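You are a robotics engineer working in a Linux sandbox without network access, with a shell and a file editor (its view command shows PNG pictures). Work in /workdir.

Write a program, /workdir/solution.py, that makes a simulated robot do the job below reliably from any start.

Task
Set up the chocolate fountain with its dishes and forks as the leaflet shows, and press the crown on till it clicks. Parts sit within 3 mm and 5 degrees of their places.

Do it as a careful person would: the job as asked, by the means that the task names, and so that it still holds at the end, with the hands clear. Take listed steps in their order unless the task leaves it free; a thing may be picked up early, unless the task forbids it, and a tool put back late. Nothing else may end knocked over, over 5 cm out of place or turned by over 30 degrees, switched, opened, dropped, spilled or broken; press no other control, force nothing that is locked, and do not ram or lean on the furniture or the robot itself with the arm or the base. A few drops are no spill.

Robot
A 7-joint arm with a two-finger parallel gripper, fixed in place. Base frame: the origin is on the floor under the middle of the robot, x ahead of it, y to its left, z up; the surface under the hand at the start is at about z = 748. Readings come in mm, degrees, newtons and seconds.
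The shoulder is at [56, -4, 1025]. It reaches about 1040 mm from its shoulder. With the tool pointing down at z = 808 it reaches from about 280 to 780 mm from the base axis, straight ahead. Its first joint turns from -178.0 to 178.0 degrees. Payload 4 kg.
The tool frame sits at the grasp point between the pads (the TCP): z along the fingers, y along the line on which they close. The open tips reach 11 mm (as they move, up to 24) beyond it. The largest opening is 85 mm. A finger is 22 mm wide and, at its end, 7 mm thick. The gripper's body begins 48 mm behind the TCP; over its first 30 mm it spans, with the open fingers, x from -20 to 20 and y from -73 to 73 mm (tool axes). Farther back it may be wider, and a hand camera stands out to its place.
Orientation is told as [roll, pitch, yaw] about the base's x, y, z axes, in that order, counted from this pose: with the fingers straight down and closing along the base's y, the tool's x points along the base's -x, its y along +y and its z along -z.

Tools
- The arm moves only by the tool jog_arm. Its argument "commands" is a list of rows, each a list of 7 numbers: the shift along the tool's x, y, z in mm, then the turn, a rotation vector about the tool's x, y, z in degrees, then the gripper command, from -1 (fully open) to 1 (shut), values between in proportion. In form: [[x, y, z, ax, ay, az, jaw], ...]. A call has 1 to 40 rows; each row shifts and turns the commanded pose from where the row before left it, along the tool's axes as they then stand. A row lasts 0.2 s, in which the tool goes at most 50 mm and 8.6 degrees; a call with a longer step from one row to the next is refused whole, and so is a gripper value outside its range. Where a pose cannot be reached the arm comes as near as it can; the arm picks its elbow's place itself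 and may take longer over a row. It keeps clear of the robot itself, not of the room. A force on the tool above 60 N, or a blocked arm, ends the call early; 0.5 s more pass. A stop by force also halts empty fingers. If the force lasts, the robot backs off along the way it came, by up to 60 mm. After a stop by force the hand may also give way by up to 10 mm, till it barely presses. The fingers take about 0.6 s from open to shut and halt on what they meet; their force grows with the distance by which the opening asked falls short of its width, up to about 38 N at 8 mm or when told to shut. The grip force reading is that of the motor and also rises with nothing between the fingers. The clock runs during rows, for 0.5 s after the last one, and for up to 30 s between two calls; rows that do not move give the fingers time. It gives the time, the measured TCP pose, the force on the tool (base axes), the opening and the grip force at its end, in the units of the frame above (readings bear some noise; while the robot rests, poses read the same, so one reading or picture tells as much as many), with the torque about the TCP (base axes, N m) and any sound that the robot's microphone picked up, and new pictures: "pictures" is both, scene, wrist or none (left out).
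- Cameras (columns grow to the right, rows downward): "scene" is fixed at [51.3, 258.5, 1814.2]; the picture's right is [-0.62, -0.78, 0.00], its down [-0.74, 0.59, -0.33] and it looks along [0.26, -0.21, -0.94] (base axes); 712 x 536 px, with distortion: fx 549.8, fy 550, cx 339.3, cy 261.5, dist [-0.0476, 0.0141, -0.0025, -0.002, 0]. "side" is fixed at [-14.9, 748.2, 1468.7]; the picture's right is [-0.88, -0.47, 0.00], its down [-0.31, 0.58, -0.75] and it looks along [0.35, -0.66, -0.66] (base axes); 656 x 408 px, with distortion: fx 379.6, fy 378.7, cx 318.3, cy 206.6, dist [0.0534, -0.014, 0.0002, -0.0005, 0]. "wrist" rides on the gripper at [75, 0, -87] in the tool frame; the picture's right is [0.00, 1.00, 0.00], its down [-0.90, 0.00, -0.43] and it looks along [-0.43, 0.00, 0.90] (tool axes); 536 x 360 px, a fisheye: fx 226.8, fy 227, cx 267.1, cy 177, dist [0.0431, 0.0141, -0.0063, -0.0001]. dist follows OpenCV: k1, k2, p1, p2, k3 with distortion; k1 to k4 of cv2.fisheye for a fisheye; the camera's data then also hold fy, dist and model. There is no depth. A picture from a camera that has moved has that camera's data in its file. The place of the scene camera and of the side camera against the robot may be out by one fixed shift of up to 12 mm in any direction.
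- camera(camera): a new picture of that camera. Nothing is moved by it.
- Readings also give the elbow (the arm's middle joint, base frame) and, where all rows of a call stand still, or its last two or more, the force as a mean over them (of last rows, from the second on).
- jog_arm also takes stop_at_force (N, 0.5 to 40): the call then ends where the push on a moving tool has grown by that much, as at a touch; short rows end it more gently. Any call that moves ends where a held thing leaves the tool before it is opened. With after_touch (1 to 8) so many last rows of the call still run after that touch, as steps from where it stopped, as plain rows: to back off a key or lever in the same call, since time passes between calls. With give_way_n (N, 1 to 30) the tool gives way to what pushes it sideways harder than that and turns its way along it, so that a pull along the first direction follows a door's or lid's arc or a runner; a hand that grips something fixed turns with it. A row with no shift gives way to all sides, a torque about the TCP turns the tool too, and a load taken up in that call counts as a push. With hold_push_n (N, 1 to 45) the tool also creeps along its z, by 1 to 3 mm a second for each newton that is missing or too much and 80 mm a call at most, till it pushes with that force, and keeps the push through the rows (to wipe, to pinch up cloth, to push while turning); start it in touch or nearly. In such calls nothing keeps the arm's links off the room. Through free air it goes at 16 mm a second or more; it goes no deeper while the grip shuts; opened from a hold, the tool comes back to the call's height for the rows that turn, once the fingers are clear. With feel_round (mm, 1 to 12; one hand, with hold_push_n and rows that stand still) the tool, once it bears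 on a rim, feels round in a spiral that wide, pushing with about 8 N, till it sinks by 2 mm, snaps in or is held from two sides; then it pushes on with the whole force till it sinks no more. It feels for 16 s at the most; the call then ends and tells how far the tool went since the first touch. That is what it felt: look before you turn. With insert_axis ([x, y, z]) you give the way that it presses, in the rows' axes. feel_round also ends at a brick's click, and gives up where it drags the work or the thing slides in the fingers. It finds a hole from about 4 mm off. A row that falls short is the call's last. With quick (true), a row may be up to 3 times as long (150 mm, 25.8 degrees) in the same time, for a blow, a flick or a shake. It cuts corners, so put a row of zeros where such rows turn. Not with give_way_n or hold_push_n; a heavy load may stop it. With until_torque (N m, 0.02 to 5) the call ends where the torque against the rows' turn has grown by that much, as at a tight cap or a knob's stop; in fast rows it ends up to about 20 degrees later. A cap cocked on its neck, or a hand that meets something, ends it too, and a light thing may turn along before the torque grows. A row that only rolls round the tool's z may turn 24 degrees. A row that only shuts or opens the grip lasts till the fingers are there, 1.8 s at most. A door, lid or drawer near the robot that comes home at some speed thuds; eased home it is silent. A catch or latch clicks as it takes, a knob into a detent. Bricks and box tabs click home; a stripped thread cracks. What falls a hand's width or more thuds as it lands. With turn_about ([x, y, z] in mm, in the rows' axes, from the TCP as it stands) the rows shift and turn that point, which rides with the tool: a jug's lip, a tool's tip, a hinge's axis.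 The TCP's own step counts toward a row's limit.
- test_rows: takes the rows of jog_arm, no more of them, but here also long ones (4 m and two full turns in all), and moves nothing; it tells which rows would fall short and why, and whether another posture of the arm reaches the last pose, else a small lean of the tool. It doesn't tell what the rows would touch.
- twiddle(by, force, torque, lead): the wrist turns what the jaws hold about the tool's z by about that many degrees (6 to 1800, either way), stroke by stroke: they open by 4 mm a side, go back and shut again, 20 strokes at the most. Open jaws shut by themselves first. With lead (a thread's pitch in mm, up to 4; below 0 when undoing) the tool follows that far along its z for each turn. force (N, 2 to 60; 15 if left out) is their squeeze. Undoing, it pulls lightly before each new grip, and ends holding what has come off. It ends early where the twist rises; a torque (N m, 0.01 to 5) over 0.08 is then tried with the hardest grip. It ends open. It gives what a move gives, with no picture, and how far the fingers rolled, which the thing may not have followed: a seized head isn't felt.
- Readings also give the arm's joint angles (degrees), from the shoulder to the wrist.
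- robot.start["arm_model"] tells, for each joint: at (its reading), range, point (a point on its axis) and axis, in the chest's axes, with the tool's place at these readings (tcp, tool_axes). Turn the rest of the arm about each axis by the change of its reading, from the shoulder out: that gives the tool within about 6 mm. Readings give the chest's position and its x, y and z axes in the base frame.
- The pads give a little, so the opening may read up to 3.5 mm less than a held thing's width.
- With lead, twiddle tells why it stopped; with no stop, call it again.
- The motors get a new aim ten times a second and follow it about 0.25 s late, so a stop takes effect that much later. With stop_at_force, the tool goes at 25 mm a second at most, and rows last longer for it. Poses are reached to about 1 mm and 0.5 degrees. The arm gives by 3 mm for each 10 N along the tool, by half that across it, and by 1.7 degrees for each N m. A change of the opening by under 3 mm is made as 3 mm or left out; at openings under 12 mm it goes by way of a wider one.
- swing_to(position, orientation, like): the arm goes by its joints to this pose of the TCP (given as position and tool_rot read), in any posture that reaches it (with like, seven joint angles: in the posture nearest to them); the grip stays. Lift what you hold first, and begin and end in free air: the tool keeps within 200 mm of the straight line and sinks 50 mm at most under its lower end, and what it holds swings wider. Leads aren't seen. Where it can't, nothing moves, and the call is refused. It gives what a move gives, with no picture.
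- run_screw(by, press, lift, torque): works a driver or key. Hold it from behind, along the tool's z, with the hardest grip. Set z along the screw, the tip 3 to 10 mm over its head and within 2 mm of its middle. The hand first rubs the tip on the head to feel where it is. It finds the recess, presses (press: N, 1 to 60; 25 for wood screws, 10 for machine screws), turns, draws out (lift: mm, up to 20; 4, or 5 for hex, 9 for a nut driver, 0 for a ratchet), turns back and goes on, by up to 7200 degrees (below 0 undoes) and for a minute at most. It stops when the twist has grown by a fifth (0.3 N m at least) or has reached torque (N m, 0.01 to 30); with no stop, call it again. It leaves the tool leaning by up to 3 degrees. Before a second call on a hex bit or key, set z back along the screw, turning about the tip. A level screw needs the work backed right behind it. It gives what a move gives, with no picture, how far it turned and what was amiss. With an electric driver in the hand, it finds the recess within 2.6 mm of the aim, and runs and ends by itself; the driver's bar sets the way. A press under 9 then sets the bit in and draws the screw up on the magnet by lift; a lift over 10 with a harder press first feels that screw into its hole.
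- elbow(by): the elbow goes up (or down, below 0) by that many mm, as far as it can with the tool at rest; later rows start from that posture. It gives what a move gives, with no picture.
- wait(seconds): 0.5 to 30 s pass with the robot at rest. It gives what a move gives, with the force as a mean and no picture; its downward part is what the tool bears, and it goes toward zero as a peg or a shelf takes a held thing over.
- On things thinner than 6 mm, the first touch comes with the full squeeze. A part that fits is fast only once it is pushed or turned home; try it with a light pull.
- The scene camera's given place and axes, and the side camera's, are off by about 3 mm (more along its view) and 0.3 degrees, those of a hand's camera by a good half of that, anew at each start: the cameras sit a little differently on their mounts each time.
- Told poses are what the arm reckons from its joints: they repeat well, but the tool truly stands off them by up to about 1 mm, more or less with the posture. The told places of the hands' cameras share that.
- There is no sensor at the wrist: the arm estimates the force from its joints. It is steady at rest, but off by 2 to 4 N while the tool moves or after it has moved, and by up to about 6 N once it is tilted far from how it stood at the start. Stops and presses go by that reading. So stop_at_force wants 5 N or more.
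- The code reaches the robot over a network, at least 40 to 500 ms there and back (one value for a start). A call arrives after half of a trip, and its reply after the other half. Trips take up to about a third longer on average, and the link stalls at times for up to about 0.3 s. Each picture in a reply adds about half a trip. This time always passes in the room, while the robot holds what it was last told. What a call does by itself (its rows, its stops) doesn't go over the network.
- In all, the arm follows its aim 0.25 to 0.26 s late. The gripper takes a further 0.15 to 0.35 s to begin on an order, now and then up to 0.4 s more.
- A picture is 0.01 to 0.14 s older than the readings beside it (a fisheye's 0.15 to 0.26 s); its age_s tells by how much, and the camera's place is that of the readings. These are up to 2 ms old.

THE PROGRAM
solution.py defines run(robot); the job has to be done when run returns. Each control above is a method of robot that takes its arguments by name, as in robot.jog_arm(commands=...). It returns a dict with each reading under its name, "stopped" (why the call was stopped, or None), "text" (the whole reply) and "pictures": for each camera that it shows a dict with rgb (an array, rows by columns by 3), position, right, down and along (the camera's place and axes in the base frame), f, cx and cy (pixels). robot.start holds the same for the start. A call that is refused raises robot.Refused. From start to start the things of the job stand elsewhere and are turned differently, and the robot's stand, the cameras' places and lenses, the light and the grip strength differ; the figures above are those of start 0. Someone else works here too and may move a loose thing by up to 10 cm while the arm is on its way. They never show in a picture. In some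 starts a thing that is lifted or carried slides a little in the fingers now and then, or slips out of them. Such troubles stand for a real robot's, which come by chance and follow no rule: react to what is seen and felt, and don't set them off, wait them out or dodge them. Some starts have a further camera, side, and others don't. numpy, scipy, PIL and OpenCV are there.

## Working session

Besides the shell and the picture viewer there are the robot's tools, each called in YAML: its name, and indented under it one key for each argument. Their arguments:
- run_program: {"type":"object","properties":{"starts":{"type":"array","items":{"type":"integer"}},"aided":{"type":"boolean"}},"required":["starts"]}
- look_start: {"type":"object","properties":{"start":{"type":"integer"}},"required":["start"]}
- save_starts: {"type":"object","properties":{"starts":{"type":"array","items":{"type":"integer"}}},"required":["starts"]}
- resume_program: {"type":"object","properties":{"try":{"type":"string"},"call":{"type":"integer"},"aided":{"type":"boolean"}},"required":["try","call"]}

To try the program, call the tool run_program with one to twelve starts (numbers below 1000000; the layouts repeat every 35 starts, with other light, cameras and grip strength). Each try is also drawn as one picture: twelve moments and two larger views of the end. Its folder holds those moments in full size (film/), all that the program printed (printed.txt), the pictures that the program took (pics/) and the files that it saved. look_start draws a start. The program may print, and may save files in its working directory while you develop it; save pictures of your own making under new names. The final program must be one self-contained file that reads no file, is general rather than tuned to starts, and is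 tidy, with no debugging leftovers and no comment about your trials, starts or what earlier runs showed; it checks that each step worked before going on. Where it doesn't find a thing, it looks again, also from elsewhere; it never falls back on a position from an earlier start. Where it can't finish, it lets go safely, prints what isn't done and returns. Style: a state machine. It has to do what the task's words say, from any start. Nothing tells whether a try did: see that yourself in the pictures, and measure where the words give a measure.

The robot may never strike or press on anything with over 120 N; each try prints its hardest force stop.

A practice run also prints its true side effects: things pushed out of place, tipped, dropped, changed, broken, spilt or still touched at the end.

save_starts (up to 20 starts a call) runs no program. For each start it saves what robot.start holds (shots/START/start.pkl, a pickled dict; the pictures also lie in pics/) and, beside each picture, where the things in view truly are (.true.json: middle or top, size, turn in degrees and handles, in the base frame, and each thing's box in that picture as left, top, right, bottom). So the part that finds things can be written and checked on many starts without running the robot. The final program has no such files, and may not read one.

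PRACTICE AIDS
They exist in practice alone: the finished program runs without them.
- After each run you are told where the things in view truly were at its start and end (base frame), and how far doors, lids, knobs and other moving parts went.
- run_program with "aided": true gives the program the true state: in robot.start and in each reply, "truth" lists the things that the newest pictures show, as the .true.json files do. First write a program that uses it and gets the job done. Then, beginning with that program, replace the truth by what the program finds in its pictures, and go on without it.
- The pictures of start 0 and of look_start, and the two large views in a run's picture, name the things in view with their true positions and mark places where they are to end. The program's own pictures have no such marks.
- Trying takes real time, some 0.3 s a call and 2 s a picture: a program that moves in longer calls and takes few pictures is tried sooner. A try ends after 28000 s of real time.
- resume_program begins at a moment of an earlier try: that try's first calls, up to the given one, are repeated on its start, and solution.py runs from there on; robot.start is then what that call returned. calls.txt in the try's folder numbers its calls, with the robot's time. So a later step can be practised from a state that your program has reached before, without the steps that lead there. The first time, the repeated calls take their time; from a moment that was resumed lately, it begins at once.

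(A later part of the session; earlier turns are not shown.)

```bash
                                 self.twist(pose), *hand_angles(pose.turn)[1:]]) for pose in (start, end))
        count = int(max(np.linalg.norm(end.origin - start.origin) / 30, np.abs(last - first)[3:].max() / 7)) + 1
        return [Pose(self.column + radius * heading(bearing) + z * UP, hand_axes(bearing + twist, lean, roll))
                for bearing, radius, z, twist, lean, roll in np.linspace(first, last, count + 1)[1:]]


class Arm:
    """Moves the tool through poses of the base frame and keeps the newest readings."""

    def __init__(self, robot):
        self.robot = robot
        self.model = Kinematics(robot.start)
        self.jaw = -1.0
        self.read(robot.start)
        self.aim = self.pose

    def read(self, reply):
        self.reply = reply
        turn = Rotation.from_euler("xyz", reply["tool_rot"], degrees=True).as_matrix() @ TOOL_AT_ZERO
        self.pose = Pose(np.array(reply["position"], float), turn)
        self.opening = reply["opening"]

    def jog(self, rows, **options):
        self.read(self.robot.jog_arm(commands=[[*row, self.jaw] for row in rows], pictures="none", **options))

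    def stay(self, rows, **options):
        self.jog([[0] * 6] * rows, **options)

    def is_at(self, pose):
        return (np.linalg.norm(self.pose.origin - pose.origin) < 5
                and np.linalg.norm(rotation_vector(self.pose.turn.T @ pose.turn)) < 3)

    def follow(self, poses, step=40.0, **options):
        """Goes through the poses at `step` mm a row; tells whether it got to the last one."""
        rows, stations = [], []
        for pose in poses:
            shift, turn = pose.origin - self.aim.origin, rotation_vector(self.aim.turn.T @ pose.turn)
            count = int(max(np.linalg.norm(shift) / step, np.linalg.norm(turn) / 8)) + 1
            for i in range(count):
                local = (self.aim.turn @ rotation(turn * i / count)).T @ shift / count
                rows.append([*local.tolist(), *(turn / count).tolist()])
                stations.append(Pose(self.aim.origin + shift * (i + 1) / count,
                                     self.aim.turn @ rotation(turn * (i + 1) / count)))
            self.aim = pose
        if not options:
            rows.append([0] * 6)
            stations.append(self.aim)
        for first in range(0, len(rows), 40):
            self.jog(rows[first:first + 40], **options)
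            if self.reply["stopped"] or not self.is_at(stations[first:first + 40][-1]):
                self.aim = self.pose
                return False
        return True

    def move(self, pose, **options):
        return self.follow([pose], **options)

    def feel_to(self, pose, force=8):
        """Goes slowly to the pose, or as far as a first touch."""
        return self.move(pose, step=5, stop_at_force=force)

    def settle(self, pose):
        """Corrects the aim until the measured pose is the wanted one."""
        for _ in range(4):
            error = rotation_vector(self.aim.turn.T @ self.pose.turn)
            self.aim = Pose((self.aim.origin + self.pose.origin) / 2, self.aim.turn @ rotation(error / 2))
            if not self.move(pose, step=15):
                return False
            if flat_distance(self.pose.origin, pose.origin) < 0.5:
                break
        return True

    def grip(self, opening):
        self.jaw = float(np.clip(1 - 2 * opening / 85, -1, 1))
        self.stay(4)

    def swing(self, pose):
        """Goes to the pose by the joints, which also puts the elbow back in its usual place."""
        joints = self.model.solve(pose)
        if joints is None:
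            return False
        angles = Rotation.from_matrix(pose.turn @ TOOL_AT_ZERO).as_euler("xyz", degrees=True)
        try:
            self.read(self.robot.swing_to(position=pose.origin.tolist(), orientation=angles.tolist(),
                                          like=joints.tolist()))
        except self.robot.Refused:
            return False
        self.aim = self.pose
        return not self.reply["stopped"] and self.is_at(pose)

'''
s=s.replace('''        return np.linalg.norm((point - self.column)[:2])
''','''        return flat_distance(point, self.column)

    def twist(self, pose):
        """How far the camera's side of the hand is turned from pointing away from the column."""
        return wrapped(hand_angles(pose.turn)[0] - self.bearing(pose.origin))
''')
open('/workdir/src/p1_arm.py','w').write(s)
EOF
cat > src/p4_plan.py <<'EOF'

# ---------------------------------------------------------------- what is where

class Table:
    """What is known of the things on the table."""

    def __init__(self):
        self.tray = None
        self.loose = {}    # part: its pose where it was last seen
        self.placed = {}   # part: its pose in the tray's frame
        self.stands = {}   # fork: the pose of the tube that it came in
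        self.spots = {}    # part: a flat place where it was seen standing

    def note(self, part, pose):
        self.loose[part] = pose
        if pose.tilt < 1 and not self.over_tray(pose.origin, part.shape.radius):
            if part.shape is FORK:
                self.stands[part] = pose
            elif part.stands_free:
                self.spots.setdefault(part, pose.origin)

    def over_tray(self, point, margin=0.0):
        x, y, _ = self.tray.local(point)
        low, high = TRAY.CORNERS.min(0) - margin, TRAY.CORNERS.max(0) + margin
        return low[0] < x < high[0] and low[1] < y < high[1]

    def seat(self, part):
        """Where the part is to end; a part that goes onto another is centred on that one."""
        place = np.array(part.seat, float)
        carrier = PART_NAMED.get(part.centred_on)
        if carrier in self.placed:
            place[:2] = self.placed[carrier].world([0, 0, carrier.shape.height])[:2]
        return Pose(self.tray.world(place))

    def assembled(self, without=None):
        return [(part.shape, self.tray.carrying(pose)) for part, pose in self.placed.items() if part is not without]

    def solids(self, without=None):
        if self.tray is None:
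            return []
        return ([(shape, self.tray.carrying(Pose(place))) for shape, place in TRAY.members if shape is not TRAY.RECESS]
                + self.assembled(without) + [(FORK_STAND, pose) for pose in self.stands.values()]
                + [(part.shape, pose) for part, pose in self.loose.items() if part is not without])

    def clearance(self, points, without=None):
        """How near the points come to any known thing."""
        low, high, nearest = points.min(0), points.max(0), float(RoundShape.MARGIN)
        for shape, pose in self.solids(without):
            middle = pose.world(shape.middle)
            if np.linalg.norm(middle - np.clip(middle, low, high)) < np.hypot(shape.radius, shape.height / 2) + nearest:
                nearest = min(nearest, shape.distance(pose.local(points)))
        return nearest

    def possible(self, part, pose):
        """Whether the part could be lying there: on something, and not inside another thing."""
        lowest = pose.world(part.shape.hull)[:, 2].min() - TABLE_Z
        middle = pose.world(part.shape.middle)
        if not -6 < lowest < (205 if self.over_tray(middle) else 22):
            return False
        for shape, other in self.solids(part):
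            if shape is FORK_STAND or other.tilt > 45 or pose.tilt > 45 or lowest > 30:
                continue
            if flat_distance(middle, other.world(shape.middle)) < 0.65 * (shape.radius + part.shape.radius):
                return False
        return True


# ---------------------------------------------------------------- planning

@dataclass
class Plan:
    """How a part is taken, and whether it then goes to its seat or is first set down upright at a spot."""
    lean: float
    spin: float
    opening: float
    spot: np.ndarray = None


def tool_for(pose, spin, hold):
    """The tool's pose when the held part is in `pose`, with the hand turned by `spin` about the part's axis."""
    turn = pose.turn @ rotation([0, 0, spin]) @ hold.turn.T
    return Pose(pose.origin - turn @ hold.origin, turn)


def way_up(tool):
    """Upward, but along the pads' faces."""
    closing = tool.turn[:, 1]
    return unit(UP - closing * closing[2])


class Planner:
    """Chooses poses of the hand that the arm reaches and that keep clear of the things."""

    SPINS = np.arange(-180, 180, 7.5)

    def __init__(self, model, table):
        self.model, self.table = model, table

    def awkwardness(self, tool):
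        _, lean, roll = hand_angles(tool.turn)
        twist = self.model.twist(tool)
        if abs(twist) > 150 or abs(roll) > 35 or abs(lean) > 68:
            return np.inf
        return (twist / 70) ** 2 + (roll / 20) ** 2 + (max(abs(lean) - 35, 0) / 15) ** 2

    def tightness(self, part, tool, opening, floor, rise):
        """The cost of going down to the tool's pose with the fingers at this opening, and up again."""
        up = way_up(tool)
        opened, shut = (tool.world(hand_points(width)) for width in (opening, part.grip_width))
        if min(opened[:, 2].min(), shut[:, 2].min()) < floor + 0.5:
            return np.inf
        room = self.table.clearance(np.vstack([shut] + [opened + up * step for step in (0, 12, 25, 45, 70, 100)]), part)
        if room < 1.5 or not self.model.reaches(tool, tool.shifted(up * rise)):
            return np.inf
        return (max(14 - room, 0) / 5) ** 2

    @staticmethod
    def cheapest(options, extra_cost):
        """The (cost, option) that is cheapest once its extra cost, which is slow to reckon, is added."""
        best = (np.inf, None)
        for cost, option in sorted(options, key=lambda item: item[0]):
            if cost >= best[0]:
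                break
            best = min(best, (cost + extra_cost(option), option), key=lambda item: item[0])
        return best

    def release_opening(self, part):
        return part.grip_width + 10

    def placing(self, part, hold, spot=None):
        """The cost of putting the part, so held, on its seat or on the spot, and the hand's spin for it."""
        target = self.table.seat(part) if spot is None else Pose(spot)
        floor = TABLE_Z + TRAY.TOP if spot is None else spot[2]
        rise = max(part.entry - part.seat[2] + 20, 70) if spot is None else 70
        return self.cheapest(
            [(self.awkwardness(tool_for(target, spin, hold)), spin) for spin in self.SPINS],
            lambda spin: self.tightness(part, tool_for(target, spin, hold), self.release_opening(part), floor, rise))

    def free_spots(self, part):
        ring = circle(part.shape.radius, 15, 24)[0]
        return [spot for owner, spot in self.table.spots.items()
                if owner.shape.radius >= part.shape.radius
                and self.table.clearance(np.vstack([spot + share * ring for share in (0.3, 0.7, 1)]), part) > 12]

    def delivery(self, part, lean):
        """The cost of going on with the part held at this lean, and the spot where it is set down, if any."""
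        best, least, most = part.leans
        hold, ways = part.hold(lean), [(np.inf, None)]
        if least <= lean <= most:
            ways.append((((lean - best) / 15) ** 2 + self.placing(part, hold)[0], None))
        if part.stands_free and self.table.loose[part].tilt > 1 and ways[-1][0] > 12:
            ways += [(12 + self.placing(part, hold, spot)[0], spot) for spot in self.free_spots(part)]
        return min(ways, key=lambda way: way[0])

    def taking(self, part, avoided):
        """The best plan for the part where it lies, unlike those to be avoided; None if there is none."""
        pose, deliveries, options = self.table.loose[part], {}, []
        floor = pose.world(part.shape.hull)[:, 2].min() - 0.5
        for lean in range(-65, 66, 5):
            for spin in self.SPINS:
                cost = self.awkwardness(tool_for(pose, spin, part.hold(lean))) + min(((lean - part.leans[0]) / 15) ** 2, 12)
                cost += sum(3 for plan in avoided if abs(wrapped(plan.spin - spin)) < 20)
                options += [(cost + (8 - margin) / 3, Plan(lean, spin, min(part.grip_width + 2 * margin, 85)))
                            for margin in (8, 4.5)]

        def extra_cost(plan):
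            if plan.lean not in deliveries:
                deliveries[plan.lean] = self.delivery(part, plan.lean)
            cost, plan.spot = deliveries[plan.lean]
            if cost == np.inf:
                return cost
            tool = tool_for(pose, plan.spin, part.hold(plan.lean))
            cost -= min(((plan.lean - part.leans[0]) / 15) ** 2, 12)
            return cost + self.tightness(part, tool, plan.opening, floor, 110)

        return self.cheapest(options, extra_cost)[1]

    def viewpoint(self, target, distance, side=0.0, twist=0.0, lean=15.0):
        """A tool pose that has the target near the picture's middle, `side` degrees to its right."""
        hand = hand_points(85)
        sight = unit(np.array([-0.36, np.tan(np.radians(side)), 0.93]))
        for farther in range(0, 200, 20):
            for change in (0, -10, 10, -20, 20, -35, 30):
                turn = hand_axes(self.model.bearing(target) + twist, lean + change)
                tool = Pose(target - turn @ ((distance + farther) * sight + CAMERA_IN_TOOL), turn)
                points = tool.world(hand)
                if points[:, 2].min() > TABLE_Z + 75 and self.table.clearance(points) > 22 and self.model.reaches(tool):
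                    return tool
        return None

    def route(self, start, end, points, lowest, without=None):
        """Up, round the column and down again, with the points (tool frame) clear of things and above `lowest`."""
        base = max(start.origin[2], end.origin[2])
        for height in base + np.arange(0, 300, 15):
            arc = self.model.arc(start.at_height(height), end.at_height(height))
            swept = np.vstack([pose.world(points) for pose in [start.at_height(height), *arc]])
            if swept[:, 2].min() >= lowest and self.table.clearance(swept, without) > 18:
                break
        return [start.at_height(height), *arc, end]

EOF
cat > src/p5_job.py <<'EOF'

# ---------------------------------------------------------------- the job

class State(Enum):
    FIND_TRAY = auto()
    SURVEY = auto()
    NEXT_PART = auto()
    FIND_PART = auto()
    TAKE = auto()
    CARRY = auto()
    SET_DOWN = auto()
    INSERT = auto()
    CHECK = auto()
    PRESS_CROWN = auto()
    FINAL_CHECK = auto()
    LEAVE_PART = auto()
    FINISH = auto()
    DONE = auto()


PART_SEEN, TRAY_SEEN = 0.36, 0.36
MOST_ATTEMPTS = 8
CROWN_PART = PART_NAMED["crown"]
SURVEY_ORDER = (BASIN, LARGE_TIER, MIDDLE_TIER, SMALL_TIER, TOWER, DISH, FORK, CROWN, AUGER)


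class Job:
    """Each state is a method of the same name that does its step, checks it, and names the next state."""

    def __init__(self, robot):
        self.robot = robot
        self.arm = Arm(robot)
        self.table = Table()
        self.planner = Planner(self.arm.model, self.table)
        self.mount = np.zeros(6)
        self.attempts = dict.fromkeys(PARTS, 0)
        self.left_out = set()
        self.clicked = False
        self.part = self.plan = self.hold = self.spin = None
        self.failed_plans = []
        self.part_views = []

    def run(self):
        state = State.FIND_TRAY
        while state is not State.DONE:
            try:
                state = getattr(self, state.name.lower())()
            except self.robot.Refused as refusal:
                print(f"A call was refused during {state.name}: {refusal}")
                self.arm.aim = self.arm.pose
                state = State.DONE if state is State.FINISH else State.FINISH

    # moving and looking

    def holding(self):
        return self.hold is not None and abs(self.arm.opening - self.part.grip_width) < 6

    def travel(self, goal):
        """Takes the hand, and what it holds, over everything to the goal."""
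        arm, points, lowest = self.arm, hand_points(self.arm.opening), TABLE_Z + 60
        if self.hold is not None:
            points = np.vstack([points, self.hold.world(self.part.shape.hull)])
        elif flat_distance(arm.pose.origin, goal.origin) > 200:
            lowest = TABLE_Z + 165
        for _ in range(4):
            route = self.planner.route(arm.aim, goal, points, lowest)
            if arm.follow(route, step=40 if self.hold is None else 25):
                return True
            if self.hold is not None and not self.holding():
                return False
            if self.hold is None and not arm.reply["stopped"]:
                self.ease_elbow()
        return False

    def ease_elbow(self):
        """Puts the arm back in its usual posture, high over the table."""
        arm = self.arm
        high = arm.aim.at_height(max(arm.aim.origin[2], TABLE_Z + 290))
        arm.move(high)
        bearing = arm.model.bearing(high.origin)
        radius = np.clip(arm.model.radius(high.origin), 380, 600)
        arm.swing(Pose(arm.model.column + radius * heading(bearing) + (TABLE_Z + 330) * UP, hand_axes(bearing, 15)))

    def look(self):
        picture = self.robot.camera(camera="wrist")["pictures"]["wrist"]
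        return View(picture, self.arm.pose, self.arm.opening, self.mount)

    def views_of(self, target, distance, directions):
        """Pictures of the target, one for each (side, twist, lean) from which it can be looked at."""
        if self.arm.opening < 80:
            self.arm.grip(85)
        views = []
        for direction in directions:
            pose = self.planner.viewpoint(target, distance, *direction)
            if pose is not None and self.travel(pose):
                views.append(self.look())
        return views

    def part_pictures(self, part, pose):
        shape = part.shape
        return self.views_of(pose.world(shape.middle), 150 + shape.height / 2 + shape.radius / 2,
                             [(20, 0, 12), (-20, 0, 12)])

    def update_tray(self, views):
        """Measures the tray anew, wherever it has been moved to; tells whether it shows."""
        table = self.table
        held = [] if self.hold is None else [(self.part.shape, views[0].tool.carrying(self.hold))]
        clear = [view.behind(held + table.assembled()) for view in views]
        pose = fit(TRAY, table.tray, clear, level(1.5, 0.7, 0.3))
        score = agreement(TRAY, pose, clear)
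        if score < TRAY_SEEN:
            clear = [view.behind(held) for view in views]
            yaws = azimuth(table.tray.turn[:, 0]) + np.arange(-32, 33, 4)
            _, pose = search_tray(clear, tiles(table.tray.at_height(TABLE_Z).origin, 115), yaws)
            known, table.tray = table.tray, pose
            score = agreement(TRAY, pose, [view.behind(table.assembled()) for view in clear])
            table.tray = known
        if score >= TRAY_SEEN:
            table.tray = pose
        return score >= TRAY_SEEN

    def survey_views(self):
        return [view for y in (450, 300, 150, 0, -150, -300, -450)
                for view in self.views_of(self.table.tray.world([-70, y, 20]), 330, [(0, 0, 12)])]

    def table_tiles(self):
        tray, model = self.table.tray, self.arm.model
        return [place for place in tiles(tray.at_height(TABLE_Z).origin, 700)
                if -340 < tray.local(place)[0] < 190 and abs(tray.local(place)[1]) < 600
                and 200 < model.radius(place) < 930]

    def search(self, part, views, places, stances):
        guesses = scan_parts([part], views, places, stances)[part]
        return pick_out(part, guesses, views, self.table.possible)

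    def let_go(self):
        """Opens the fingers and takes them up past the part."""
        arm, part = self.arm, self.part
        arm.grip(self.planner.release_opening(part))
        top = max(part.entry - part.seat[2], 0) + part.shape.height - part.grip_band[0] + 20
        self.hold = None
        arm.move(arm.aim.shifted(way_up(arm.aim) * top), step=15)

    def lost(self):
        print(f"The {self.part.name} has left the fingers.")
        self.table.loose[self.part] = self.arm.pose.carrying(self.hold)
        self.hold = None
        self.arm.move(self.arm.aim.shifted(40 * UP))
        return State.FIND_PART

    def look_while_holding(self):
        """Measures how the part sits in the fingers; gives the picture."""
        view = self.look()
        _, self.hold = measure_held(self.part, self.hold, view)
        return view

    # the states

    def find_tray(self):
        arm, model = self.arm, self.arm.model
        start = model.bearing(arm.pose.origin)
        for bearing in (30, 70, -10, start, -50, 110, 45, 0):
            arm.swing(Pose(model.column + 420 * heading(bearing) + (TABLE_Z + 380) * UP, hand_axes(bearing, 20)))
            view = self.look()
            score, tray = search_tray([view], drum_spots(view), np.arange(0, 360, 4))
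            if score < TRAY_SEEN - 0.06:
                continue
            self.table.tray = tray
            for _ in range(3):
                views = self.views_of(self.table.tray.world([-20, 0, 60]), 220, [(0, -60, 5), (0, 0, 35), (0, 60, 5)])
                trays = [self.table.tray for view in views if self.update_tray([view])]
                if len(trays) == 3 and all(flat_distance(tray.origin, trays[0].origin) < 12 for tray in trays):
                    self.table.tray, self.mount = calibrate(views, trays)
                    return State.SURVEY
        print("The fountain's base is not to be seen.")
        return State.FINISH

    def survey(self):
        views, places = self.survey_views(), self.table_tiles()
        self.update_tray(clearest(views, self.table.tray.origin, 2))
        for shape in SURVEY_ORDER:
            parts = [part for part in PARTS if part.shape is shape]
            guesses = scan_parts(parts, views, places, standing(parts[0]))
            for part in parts:
                score, pose = pick_out(part, guesses[part], views, self.table.possible)
                if score > PART_SEEN - 0.05:
                    self.table.note(part, pose)
        return State.NEXT_PART

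    def next_part(self):
        if CROWN_PART in self.table.placed and not self.clicked and CROWN_PART not in self.left_out:
            return State.PRESS_CROWN
        waiting = [part for part in PARTS if part not in self.table.placed and part not in self.left_out]
        if not waiting:
            return State.FINAL_CHECK
        self.part, self.failed_plans = waiting[0], []
        if abs(self.arm.reply["joint angles"][2]) > 15:
            self.ease_elbow()
        return State.FIND_PART

    def find_part(self):
        part, table = self.part, self.table
        self.attempts[part] += 1
        if self.attempts[part] > MOST_ATTEMPTS:
            return State.LEAVE_PART
        guess = table.loose.get(part)
        if guess is not None:
            views = self.part_pictures(part, guess)
            score, pose = measure(part, guess, views) if len(views) > 1 else (0, None)
            if score > PART_SEEN and table.possible(part, pose):
                table.note(part, pose)
                self.part_views = views
                return State.TAKE
            below = guess.world(part.shape.middle) * [1, 1, 0] + TABLE_Z * UP
            views += self.views_of(below + 20 * UP, 300, [(-15, 0, 15), (15, 0, 15)])
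            del table.loose[part]
            score, pose = self.search(part, views, tiles(below, 150), standing(part) + fallen(part))
        if guess is None or score <= PART_SEEN:
            score, pose = self.search(part, self.survey_views(), self.table_tiles(), standing(part) + fallen(part))
        if score > PART_SEEN - 0.08:
            table.loose[part] = pose
        return State.FIND_PART

    def take(self):
        arm, part, table = self.arm, self.part, self.table
        plan = self.plan = self.planner.taking(part, self.failed_plans)
        if plan is None:
            print(f"The {part.name} cannot be gripped where it lies.")
            return State.FIND_PART
        pose, hold = table.loose[part], part.hold(plan.lean)
        tool = tool_for(pose, plan.spin, hold)
        up = way_up(tool)
        rise = ((pose.world(part.shape.hull) - tool.world([0, 0, fingertip_reach(plan.opening)])) @ up).max() + 16
        arm.grip(plan.opening)
        if not self.travel(tool.shifted(up * rise)):
            self.failed_plans.append(plan)
            return State.FIND_PART
        view = self.look()
        _, seen = measure(part, pose, self.part_views + [view])
        if likeness(part, seen, [view]) < 0.7 * PART_SEEN or angle_between(seen.axis, pose.axis) > 8:
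            return State.FIND_PART
        seen = Pose(seen.origin, rotation(np.degrees(np.cross(pose.axis, seen.axis))) @ pose.turn)
        tool = tool_for(seen, plan.spin, hold)
        arm.settle(tool.shifted(up * rise))
        arm.feel_to(tool)
        if np.linalg.norm(arm.pose.origin - tool.origin) < 4:
            at_grip = arm.pose
            arm.grip(0)
            self.hold = at_grip.relative(seen.carrying(Pose(np.zeros(3), rotation([0, 0, plan.spin]))))
            self.hold.origin[1] = 0
            if self.holding():
                del table.loose[part]
                arm.move(arm.aim.shifted(up * (65 if part.shape is FORK else 30)), step=10)
                return State.CARRY if self.holding() else self.lost()
            self.hold = None
            arm.grip(plan.opening)
        print(f"The fingers missed the {part.name}.")
        self.failed_plans.append(plan)
        arm.move(tool.shifted(up * (rise + 20)), step=15)
        return State.FIND_PART

    def carry(self):
        part, table, spot = self.part, self.table, self.plan.spot
        for _ in range(4):
            cost, self.spin = self.planner.placing(part, self.hold, spot)
            if cost == np.inf:
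                break
            target = table.seat(part).at_height(TABLE_Z + max(part.entry + 14, 65)) if spot is None else Pose(spot + 50 * UP)
            goal = tool_for(target, self.spin, self.hold)
            arrived = self.travel(goal)
            if not self.holding():
                return self.lost()
            view = self.look_while_holding()
            if spot is not None:
                return State.SET_DOWN
            if arrived and self.update_tray([view]):
                if flat_distance(tool_for(table.seat(part), self.spin, self.hold).origin, goal.origin) < 15:
                    return State.INSERT
            else:
                self.arm.move(self.arm.aim.shifted(80 * UP), step=25)
                self.update_tray([self.look()])
        return self.put_aside()

    def put_aside(self):
        """Chooses a spot for a part that cannot go onto its seat as it is held."""
        spots = [(self.planner.placing(self.part, self.hold, spot), spot) for spot in self.planner.free_spots(self.part)]
        (cost, self.spin), self.plan.spot = min(spots + [((np.inf, None), None)], key=lambda item: item[0][0])
        return State.LEAVE_PART if cost == np.inf else State.SET_DOWN

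    def set_down(self):
        arm, part, spot = self.arm, self.part, Pose(self.plan.spot)
        self.travel(tool_for(spot.shifted(25 * UP), self.spin, self.hold))
        arm.feel_to(tool_for(spot.shifted(-20 * UP), self.spin, self.hold), 6)
        if not self.holding():
            return self.lost()
        self.table.loose[part] = spot
        self.let_go()
        return State.FIND_PART

    def insert(self):
        arm, part, table = self.arm, self.part, self.table

        def tool_at(height, offset=np.zeros(3)):
            return tool_for(table.seat(part).at_height(TABLE_Z + height), self.spin, self.hold).shifted(offset)

        def foot_height():
            return arm.pose.carrying(self.hold).origin[2] - TABLE_Z

        arm.feel_to(tool_at(part.entry + 7))
        if self.holding():
            self.update_tray([self.look_while_holding()])
        centre, height, trials = np.zeros(3), part.entry + 5, iter(FEEL_PATTERN)
        offset, deepest = centre, np.inf
        while self.holding() and offset is not None:
            arm.settle(tool_at(height, offset))
            arm.feel_to(tool_at(part.seat[2] - 6, offset))
            reached = foot_height()
            if reached < part.seat[2] + 3:
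                break
            if reached < deepest - 3:
                centre, deepest, trials = offset, reached, iter(FEEL_PATTERN)
            height = reached + 3
            arm.move(tool_at(height, offset))
            offset = next((centre + trial for trial in trials), None)
        if not self.holding():
            return self.lost()
        if offset is None:
            arm.settle(tool_at(height, centre))
            arm.feel_to(tool_at(part.seat[2] - 6, centre), 6)
        self.table.loose[part] = arm.pose.carrying(self.hold)
        self.let_go()
        return State.CHECK

    def seated(self, part, views):
        """The part's pose if the views show it on its seat, else None."""
        seat = self.table.seat(part)
        score, pose = measure(part, seat, views)
        error = pose.world(part.shape.middle) - seat.world(part.shape.middle)
        well = score > 0.7 * PART_SEEN and np.linalg.norm(error[:2]) < 3 and abs(error[2]) < 3.5 and pose.tilt < 5
        return pose if well else None

    def check(self):
        part, table = self.part, self.table
        released = table.loose[part]
        views = self.part_pictures(part, table.seat(part))
        for more in ([], [(0, 50, 5), (0, -50, 5)]):
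            views += self.views_of(table.seat(part).world(part.shape.middle), 200, more)
            table.placed[part] = table.tray.relative(table.seat(part))
            self.update_tray(views)
            pose = self.seated(part, views)
            if pose is not None:
                table.placed[part] = table.tray.relative(pose)
                del table.loose[part]
                print(f"The {part.name} is in place.")
                return State.NEXT_PART
        del table.placed[part]
        table.loose[part] = released
        print(f"The {part.name} is not seated.")
        return State.FIND_PART

    def press_crown(self):
        arm, table = self.arm, self.table
        crown = table.tray.carrying(table.placed[CROWN_PART])
        floor = crown.world([0, 0, 13])
        touching = Pose(floor + fingertip_reach(0) * UP, hand_axes(arm.model.bearing(floor), 0))
        arm.grip(0)
        if self.travel(touching.shifted(30 * UP)) and arm.settle(touching.shifted(16 * UP)):
            arm.feel_to(touching.shifted(-6 * UP), 6)
            for force in (20, 33, 45, 45):
                arm.stay(8, hold_push_n=force)
                self.clicked = "heard" in arm.reply
                if self.clicked:
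                    break
            arm.aim = arm.pose
        for _ in range(3):
            arm.move(touching.shifted(45 * UP), step=15)
            if arm.is_at(touching.shifted(45 * UP)):
                break
        self.attempts[CROWN_PART] += not self.clicked
        if self.attempts[CROWN_PART] > MOST_ATTEMPTS:
            self.left_out.add(CROWN_PART)
        print("The crown has clicked." if self.clicked else "The crown has not clicked.")
        return State.NEXT_PART

    def final_check(self):
        table = self.table
        views = [view for x, y in ((-40, 90), (-110, 0), (-40, -90))
                 for view in self.views_of(table.tray.world([x, y, 50]), 240, [(0, 0, 20)])]
        self.update_tray(views)
        for part in [part for part in table.placed if not part.in_fountain]:
            middle = table.seat(part).world(part.shape.middle)
            if self.seated(part, clearest(views, middle, 2)) is None:
                self.part = part
                table.loose[part] = table.tray.carrying(table.placed.pop(part))
                return State.CHECK
        return State.FINISH

    def leave_part(self):
        """Gives the part up, with the parts of the fountain that go on top of it."""
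        self.put_down_safely()
        self.left_out.add(self.part)
        if self.part.in_fountain:
            self.left_out.update(part for part in PARTS[PARTS.index(self.part):] if part.in_fountain)
        return State.NEXT_PART

    def put_down_safely(self):
        if self.holding():
            self.arm.feel_to(self.arm.aim.at_height(TABLE_Z + 25), 6)
            self.let_go()
        self.hold = None

    def finish(self):
        self.put_down_safely()
        self.arm.grip(85)
        self.ease_elbow()
        undone = [f"the {part.name} is not in place" for part in PARTS if part not in self.table.placed]
        undone += [] if self.clicked else ["the crown has not clicked"]
        print("Not done: " + "; ".join(undone) + "." if undone else "The fountain is set up.")
        return State.DONE


FEEL_PATTERN = [radius * heading(angle) for radius, angles in ((1.2, (0, 180, 90, 270)), (1.9, (45, 225, 135, 315)),
                                                               (2.8, range(0, 360, 45))) for angle in angles]


def run(robot):
    Job(robot).run()
EOF
sed -i 's/^TOOL_AT_ZERO = .*/&\nCAMERA_IN_TOOL = np.array([75.0, 0.0, -87.0])/' src/p0_head.py
cat > dev/trace.py <<'EOF'


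# ---- development tracing
import pickle as _pickle, time as _time, functools as _ft
np.set_printoptions(precision=1, suppress=True, linewidth=200)
_out = open("trace.txt", "w"); _views = []; _J = []; _calls = [0]; _truth = {}
def _log(*a): print(*a, file=_out, flush=True)
def _fmt(p):
    if p is None: return "None"
    t = _J[0].table.tray
    return f"{t.local(p.origin) + [0,0,t.origin[2]-748] if t else p.origin} tilt {p.tilt:.1f}"
def _true(part):
    for n, t in _truth.items():
        if all(w in n for w in part.name.split()): return t
def _err(part, p):
    t = _true(part)
    if t is None or p is None: return ""
    h = 20.3 if part.shape is DISH else 68 if part.shape is TOWER else part.shape.height / 2
    return f" ERR {p.world([0,0,h]) - t['centre']} truetilt {t['tilt']}"
def _wrap(owner, name, after):
    f = getattr(owner, name) if not isinstance(owner, dict) else owner[name]
    @_ft.wraps(f)
    def g(*a, **k):
        r = f(*a, **k); after(r, *a, **k); return r
    if isinstance(owner, dict): owner[name] = g
    else: setattr(owner, name, g)
_init = Job.__init__
def _init2(self, robot):
    _J.append(self); _init(self, robot)
Job.__init__ = _init2
def _look(self):
    d = self.robot.camera(camera="wrist"); _calls[0] += 1; picture = d["pictures"]["wrist"]
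    _truth.clear(); _truth.update({t["name"]: t for t in d.get("truth") or []})
    t = self.table
    _views.append(dict(tag=_calls[0], pic={k: (cv2.imencode(".png", v)[1] if k == "rgb" else v) for k, v in picture.items()}, truth=d.get("truth"), position=self.arm.pose.origin, axes=self.arm.pose.turn, opening=self.arm.opening,
        mount=self.mount, part=self.part and self.part.name, hold=self.hold and (self.hold.origin.copy(), self.hold.turn), tray=t.tray and (t.tray.origin, t.tray.turn),
        loose={p.name: (q.origin, q.turn) for p, q in t.loose.items()}, placed={p.name: (q.origin, q.turn) for p, q in t.placed.items()}))
    _log(f"  view {len(_views)-1} call {_calls[0]}")
    return View(picture, self.arm.pose, self.arm.opening, self.mount)
Job.look = _look
def _jog(r, self, rows, **o):
    _calls[0] += 1; d = self.reply
    extra = {k: v for k, v in d.items() if k not in ("stopped", "text", "time", "position", "tool_rot", "force", "ft_torque", "opening", "gripper_force", "joint angles", "elbow", "chest position", "chest axes", "pictures", "truth", "mean force", "joints allow a turn about the tool's z of") and not k.startswith("stopped in")}
    if d["stopped"] or extra or o: _log(f"  jog {_calls[0]} {o} {_fmt(self.pose)} F {d['force']} w {d['opening']} {(d['stopped'] or '')[:60]} {extra or ''}")
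_wrap(Arm, "jog", _jog)
def _swing(r, self, p): _calls[0] += 1; _log(f"  swing {_calls[0]} {r}")
_wrap(Arm, "swing", _swing)
def _follow(r, self, poses, **o):
    if not r and not self.reply["stopped"]: _log("  SHORT", _fmt(self.pose), "goal", _fmt(poses[-1]), self.reply["joint angles"], self.reply["text"].split("\n")[-1][:200])
_wrap(Arm, "follow", _follow)
_wrap(Arm, "grip", lambda r, self, w: w == 0 and _log("  grip", self.opening, self.reply["gripper_force"]))
for _s in State:
    if _s is not State.DONE:
        _wrap(Job, _s.name.lower(), lambda r, self, _s=_s: _log(f"{_s.name} {self.part.name if self.part else ''} -> {r.name} t={self.arm.reply['time']:.0f} call {_calls[0]} cpu {_time.process_time():.0f} J3 {self.arm.reply['joint angles'][2]}"))
_depth = [0]
_pick_out = pick_out
def pick_out(part, *a):
    _depth[0] += 1; r = _pick_out(part, *a); _depth[0] -= 1
    _log(f"  search {part.name} {r[0]:.2f} {_fmt(r[1])}{_err(part, r[1])}"); return r
_wrap(globals(), "measure", lambda r, part, g, v: _depth[0] or _log(f"  measure {r[0]:.2f} {np.array([likeness(part, r[1], [x]) * 100 for x in v]).round()} {_fmt(r[1])}{_err(part, r[1])}"))
_wrap(globals(), "measure_held", lambda r, part, h, v: _log(f"  held {r[0]:.2f} foot change {h.local(r[1].origin)} swing {angle_between(h.axis, r[1].axis):.1f}{_err(part, v.tool.carrying(r[1]))}"))
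def _tray(r, self, views):
    t = _truth.get("chocolate fountain base"); p = self.table.tray
    held = [] if self.hold is None else [(self.part.shape, views[0].tool.carrying(self.hold))]
    _log(f"  tray {r} {agreement(TRAY, p, [v.behind(held + self.table.assembled()) for v in views]):.2f} {p.origin} {azimuth(p.turn[:,0]):.1f}" + (f" ERR {p.world([-40,0,38]) - t['centre']}" if t else ""))
_wrap(Job, "update_tray", _tray)
_wrap(globals(), "calibrate", lambda r, *a: _log("  mount", r[1].round(2).tolist()))
_wrap(Planner, "taking", lambda r, self, part, av: _log("  plan", r, r and hand_angles(tool_for(self.table.loose[part], r.spin, part.hold(r.lean)).turn)))
_print = print
def print(*a, **k):
    if k: _print(*a, **k)
    else:
        _log("##", *a)
        if "is in place" not in a[0] and "has clicked" not in a[0]: _print(*a)
_run = run
def run(robot):
    try: _run(robot)
    finally: _pickle.dump(_views, open("views.pkl", "wb"))
EOF
cat > mk.sh <<'EOF'
#!/bin/bash
cd /workdir; cat src/p[0-9]_*.py > solution.py; for f in "$@"; do cat dev/$f.py >> solution.py; done; python -m py_compile solution.py && echo built
EOF
chmod +x mk.sh; ./mk.sh trace; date
```

```text
built
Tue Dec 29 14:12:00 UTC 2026
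```

run_program:
  starts: [49]
  aided: true

```text
start 49: the program ran to its end; ended at 894 s after 470 calls; force stops 0; side effects: none; picture: runs/010_start49/film.png
truly, at the start (base frame, mm): chocolate fountain base middle [370.0, 424.0, 786.0], turned -45.0 degrees; fountain basin middle [136.0, 737.0, 775.0], turned -41.0 degrees; spiral auger middle [646.0, 276.0, 825.0], turned -45.0 degrees; fountain tower middle [582.0, 339.0, 828.0], turned -45.0 degrees; large fountain tier middle [138.0, 540.0, 776.0], turned -41.0 degrees; middle fountain tier middle [20.0, 629.0, 775.0], turned -41.0 degrees; small fountain tier middle [260.0, 654.0, 773.0], turned -41.0 degrees; strawberry dish middle [533.0, 114.0, 780.0], turned -45.0 degrees; marshmallow dish middle [439.0, 207.0, 780.0], turned -45.0 degrees; banana dish middle [576.0, 44.0, 780.0], turned -151.0 degrees; fudge dish middle [486.0, 160.0, 780.0], turned -45.0 degrees; blue dipping fork middle [650.0, 139.0, 814.0], turned -45.0 degrees; green dipping fork middle [556.0, 232.0, 814.0], turned -45.0 degrees; orange dipping fork middle [509.0, 278.0, 814.0], turned -45.0 degrees; purple dipping fork middle [603.0, 185.0, 814.0], turned -45.0 degrees; fountain crown middle [710.0, 213.0, 772.0], turned -45.0 degrees
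truly, at the end (base frame, mm): chocolate fountain base middle [370.0, 424.0, 786.0], turned -45.0 degrees; fountain basin middle [398.0, 454.0, 819.0], turned -71.0 degrees; spiral auger middle [398.0, 453.0, 873.0], turned -13.0 degrees; fountain tower middle [398.0, 454.0, 876.0], turned -60.0 degrees; large fountain tier middle [397.0, 454.0, 854.0], turned -71.0 degrees; middle fountain tier middle [397.0, 454.0, 886.0], turned -92.0 degrees; small fountain tier middle [397.0, 455.0, 917.0], turned -63.0 degrees; strawberry dish middle [242.0, 432.0, 776.0], turned 38.0 degrees; marshmallow dish middle [287.0, 386.0, 776.0], turned -82.0 degrees; banana dish middle [332.0, 341.0, 776.0], turned -53.0 degrees; fudge dish middle [378.0, 296.0, 776.0], turned 8.0 degrees; blue dipping fork middle [285.0, 492.0, 816.0], turned 8.0 degrees; green dipping fork middle [338.0, 545.0, 816.0], turned -8.0 degrees; orange dipping fork middle [491.0, 392.0, 816.0], turned -30.0 degrees; purple dipping fork middle [438.0, 340.0, 816.0], turned -22.0 degrees; fountain crown middle [398.0, 454.0, 948.0], turned -14.0 degrees
The fountain is set up.
```

```bash
cd /workdir; ls runs/010_start49; tail -2 runs/010_start49/calls.txt; grep -v "  view" runs/010_start49/trace.txt | sed -e "s/{'stop_at_force': \([0-9]*\)}/sf\1/; s/stopped in row.*changed.*/TOUCH/" | cut -c1-150 | awk 'NR<=95'
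```

```text
calls.txt
film
film.png
pics
printed.txt
solution.py
trace.txt
views.pkl
469 892.0 s jog_arm
470 893.7 s swing_to
  swing 1 True
  tray True 0.67 [400.4 451.3 748.8] 45.0 ERR [ 2.1 -1.   0.8]
  tray True 0.71 [400.2 452.8 749.9] 44.9 ERR [1.8 0.5 1.9]
  tray True 0.69 [398.2 456.2 749. ] 44.8 ERR [-0.1  4.   1. ]
  mount [-1.57, 1.17, 2.43, -0.17, -0.03, 0.1]
FIND_TRAY  -> SURVEY t=20 call 8 cpu 1 J3 -56.7
  tray True 0.67 [398.1 452.5 747.4] 44.8 ERR [-0.3  0.3 -0.6]
  search basin 0.62 [ 13.4 386.6  12.8] tilt 0.0 ERR [-0.9 -0.9  0.8] truetilt 0
  search large tier 0.60 [-123.7  246.    13. ] tilt 0.0 ERR [-1.1 -0.2  1.5] truetilt 0
  search middle tier 0.62 [-145.   392.7   12.7] tilt 0.0 ERR [-1.6 -0.2  0.5] truetilt 0
  search small tier 0.59 [ 42.9 240.4  12.7] tilt 0.0 ERR [-1.  -0.8  0.9] truetilt 0
  search tower 0.59 [  49.8 -209.5   12.5] tilt 0.0 ERR [-0.9 -0.   0.5] truetilt 0
  search fudge dish 0.43 [-143.6 -268.    13.3] tilt 0.0 ERR [-0.9  1.1  1.6] truetilt 0
  search banana dish 0.59 [-161.8 -414.    12.9] tilt 0.0 ERR [-0.9  0.7  1.2] truetilt 0
  search marshmallow dish 0.65 [-144.8 -201.9   12.6] tilt 0.0 ERR [-1.3  0.2  0.9] truetilt 0
  search strawberry dish 0.55 [-143.1 -334.    12.8] tilt 0.0 ERR [-1.1  0.7  1.1] truetilt 0
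  search green fork 0.53 [ -44.5 -266.4   15.5] tilt 0.0 ERR [-1.7  0.1  0.5] truetilt 0
  search blue fork 0.65 [ -43.  -399.2   14.4] tilt 0.0 ERR [-1.   0.  -0.6] truetilt 0
  search orange fork 0.67 [ -44.9 -201.1   15.4] tilt 0.0 ERR [-1.1  0.2  0.4] truetilt 0
  search purple fork 0.58 [ -43.7 -333.2   15.5] tilt 0.0 ERR [-1.   0.3  0.5] truetilt 0
  search crown 0.66 [  52.1 -389.5   11.9] tilt 0.0 ERR [-0.4 -0.1 -0.1] truetilt 0
  search auger 0.45 [  51.2 -299.7   10.8] tilt 0.0 ERR [-0.4 -0.1 -1.2] truetilt 0
SURVEY  -> NEXT_PART t=40 call 22 cpu 45 J3 -30.1
  swing 24 True
NEXT_PART basin -> FIND_PART t=74 call 24 cpu 45 J3 -0.1
  jog 25 {} [-24.1 383.9 332.1] tilt 167.4 F [0.2, 1.4, 0.4] w 85.3  {'out of reach, approached as far as the arm can': 'row 29 (row 29: joint 4 at it
  SHORT [-24.1 383.9 332.1] tilt 167.4 goal [-49.7 423.4 112.3] tilt 168.0 [86.1, 60.1, -8.2, 2.2, 9.2, 105.1, -5.3] chest axes: [[1.0, 0.0, 0.0], [0.
  swing 27 True
  jog 28 {} [-53.9 415.9 328.1] tilt 167.7 F [0.9, 1.4, 0.4] w 85.3  {'out of reach, approached as far as the arm can': 'row 6 (row 6: joint 4 at its 
  SHORT [-53.9 415.9 328.1] tilt 167.7 goal [-49.7 423.4 112.3] tilt 168.0 [89.9, 60.2, 2.3, 2.3, -1.0, 105.3, -5.2] chest axes: [[1.0, 0.0, 0.0], [0.
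  swing 30 True
  jog 31 {} [-55.  418.2 329.9] tilt 167.4 F [0.4, -0.6, 1.7] w 85.3  {'out of reach, approached as far as the arm can': 'row 5 (row 5: joint 4 at its
  SHORT [-55.  418.2 329.9] tilt 167.4 goal [-49.7 423.4 112.3] tilt 168.0 [90.1, 60.1, 3.6, 2.2, -2.3, 105.2, -5.1] chest axes: [[1.0, 0.0, 0.0], [0.
  swing 33 True
  jog 34 {} [-54.5 418.2 330.3] tilt 167.4 F [0.9, 1.2, -0.8] w 85.3  {'out of reach, approached as far as the arm can': 'row 5 (row 5: joint 4 at its
  SHORT [-54.5 418.2 330.3] tilt 167.4 goal [-49.7 423.4 112.3] tilt 168.0 [90.2, 60.1, 5.7, 2.1, -4.3, 105.3, -5.2] chest axes: [[1.0, 0.0, 0.0], [0.
  swing 36 True
  jog 37 {} [ 26.6 319.4 328.4] tilt 167.6 F [0.6, 1.3, -0.1] w 85.3  {'out of reach, approached as far as the arm can': 'row 7 (row 7: joint 4 at its
  SHORT [ 26.6 319.4 328.4] tilt 167.6 goal [ 37.1 317.5 112.3] tilt 168.0 [78.6, 60.7, 4.0, 1.0, -5.4, 106.0, 5.5] chest axes: [[1.0, 0.0, 0.0], [0.0
  swing 39 True
  jog 40 {} [ 30.8 313.9 330.1] tilt 167.4 F [-0.2, -0.1, 0.1] w 85.3  {'out of reach, approached as far as the arm can': 'row 5 (row 5: joint 4 at it
  SHORT [ 30.8 313.9 330.1] tilt 167.4 goal [ 37.1 317.5 112.3] tilt 168.0 [78.2, 60.1, 0.6, 2.3, -1.7, 105.0, 5.4] chest axes: [[1.0, 0.0, 0.0], [0.0
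  swing 42 True
  jog 43 {} [ 30.6 313.  329.7] tilt 167.6 F [1.1, 0.3, -0.5] w 85.3  {'out of reach, approached as far as the arm can': 'row 5 (row 5: joint 4 at its
  SHORT [ 30.6 313.  329.7] tilt 167.6 goal [ 37.1 317.5 112.3] tilt 168.0 [78.1, 60.1, 0.6, 2.2, -1.7, 105.2, 5.2] chest axes: [[1.0, 0.0, 0.0], [0.0
  swing 45 True
  jog 46 {} [ 32.1 313.2 329.6] tilt 167.4 F [0.5, 0.0, 0.6] w 85.3  {'out of reach, approached as far as the arm can': 'row 5 (row 5: joint 4 at its 
  SHORT [ 32.1 313.2 329.6] tilt 167.4 goal [ 37.1 317.5 112.3] tilt 168.0 [78.0, 60.5, -0.1, 1.6, -1.1, 105.4, 5.2] chest axes: [[1.0, 0.0, 0.0], [0.
  swing 48 True
  search basin 0.59 [ 13.3 386.9  12.6] tilt 0.0 ERR [-1.2 -0.7  0.6] truetilt 0
FIND_PART basin -> FIND_PART t=141 call 52 cpu 46 J3 -0.5
  measure 0.55 [56. 55.] [ 13.8 386.9  14. ] tilt 0.0 ERR [-0.8 -0.4  2. ] truetilt 0
FIND_PART basin -> TAKE t=147 call 56 cpu 46 J3 -3.3
  plan Plan(lean=30, spin=np.float64(82.5), opening=68, spot=None) [82.5 30.   0. ]
  measure 0.55 [57. 54. 53.] [ 13.7 386.8  13.7] tilt 0.0 ERR [-0.8 -0.5  1.7] truetilt 0
  jog 62 sf8 [  8.9 382.5  43.9] tilt 149.8 F [0.8, 1.5, -1.1] w 68.3  
  grip 52.0 49.7
TAKE basin -> CARRY t=162 call 64 cpu 50 J3 -0.7
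  held 0.53 foot change [0.1 0.1 0.3] swing 0.0 ERR [-0.4 -0.1  2.3] truetilt 0
  tray True 0.58 [397.5 452.9 747.8] 44.8 ERR [-0.8  0.7 -0.2]
CARRY basin -> INSERT t=169 call 66 cpu 50 J3 0.9
  jog 67 sf8 [ -6.1  -1.3 116.2] tilt 149.6 F [1.1, 1.2, -0.2] w 52.0  
  held 0.55 foot change [-0.4  0.4 -0.3] swing 0.2 ERR [-1.5 -0.1  2.1] truetilt 0
  tray True 0.54 [396.9 452.7 747.5] 44.8 ERR [-1.5  0.5 -0.5]
  jog 71 sf8 [-5.5 -0.7 88.1] tilt 149.3 F [1.4, 1.6, 0.4] w 52.0 TOUCH
INSERT basin -> CHECK t=180 call 73 cpu 51 J3 2.2
  tray True 0.62 [397.5 452.6 747.1] 44.9 ERR [-0.9  0.4 -0.9]
  measure 0.56 [52. 60.] [ 0.4  0.4 57. ] tilt 0.0 ERR [-0.5  0.2  1. ] truetilt 0
## The basin is in place.
CHECK basin -> NEXT_PART t=186 call 78 cpu 51 J3 1.6
NEXT_PART auger -> FIND_PART t=186 call 78 cpu 51 J3 1.6
  measure 0.55 [48. 61.] [  51.3 -299.1   10.7] tilt 0.0 ERR [-1.1  0.8 -1.3] truetilt 0
FIND_PART auger -> TAKE t=192 call 82 cpu 51 J3 9.1
  plan Plan(lean=10, spin=np.float64(22.5), opening=31, spot=None) [22.5 10.   0. ]
  measure 0.53 [48. 60. 51.] [  51.2 -299.5   10.2] tilt 0.0 ERR [-0.9  0.4 -1.8] truetilt 0
  jog 88 sf8 [  48.8 -297.9  132.5] tilt 170.1 F [-0.7, 0.3, 1.7] w 30.9  
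  grip 15.6 49.5
TAKE auger -> CARRY t=205 call 90 cpu 51 J3 11.5
  held 0.64 foot change [-0.2 -0.  -0.1] swing 0.1 ERR [-0.8  0.5 -1.8] truetilt 0
  tray True 0.68 [397.5 452.6 747.5] 44.9 ERR [-0.9  0.4 -0.5]
CARRY auger -> INSERT t=212 call 92 cpu 52 J3 3.3
  jog 93 sf8 [ -2.6  -0.5 209.5] tilt 170.1 F [0.5, -0.2, -0.2] w 15.3  
  held 0.63 foot change [ 0.   0.1 -0.2] swing 0.0 ERR [-0.4  0.7 -1.2] truetilt 0
  tray True 0.66 [397.5 452.4 747.6] 44.9 ERR [-0.8  0.1 -0.4]
  jog 96 sf8 [ -3.   0. 181.] tilt 170.1 F [-0.3, -0.9, 6.3] w 15.3  
INSERT auger -> CHECK t=222 call 98 cpu 52 J3 2.6
  tray True 0.67 [397.7 452.3 747.5] 44.8 ERR [-0.6  0.1 -0.5]
  measure 0.57 [56. 58.] [-0.6  0.8 59.9] tilt 0.0 ERR [-1.3  0.4 -0.1] truetilt 0
## The auger is in place.
CHECK auger -> NEXT_PART t=229 call 103 cpu 52 J3 0.6
NEXT_PART tower -> FIND_PART t=229 call 103 cpu 52 J3 0.6
  measure 0.61 [62. 60.] [  50.5 -209.4   12.1] tilt 0.0 ERR [-0.8  0.5  0.1] truetilt 0
FIND_PART tower -> TAKE t=234 call 107 cpu 52 J3 6.5
  plan Plan(lean=15, spin=np.float64(30.0), opening=41.3, spot=None) [30. 15.  0.]
  measure 0.60 [64. 56. 60.] [  50.5 -209.3   12.4] tilt 0.0 ERR [-0.9  0.5  0.4] truetilt 0
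```

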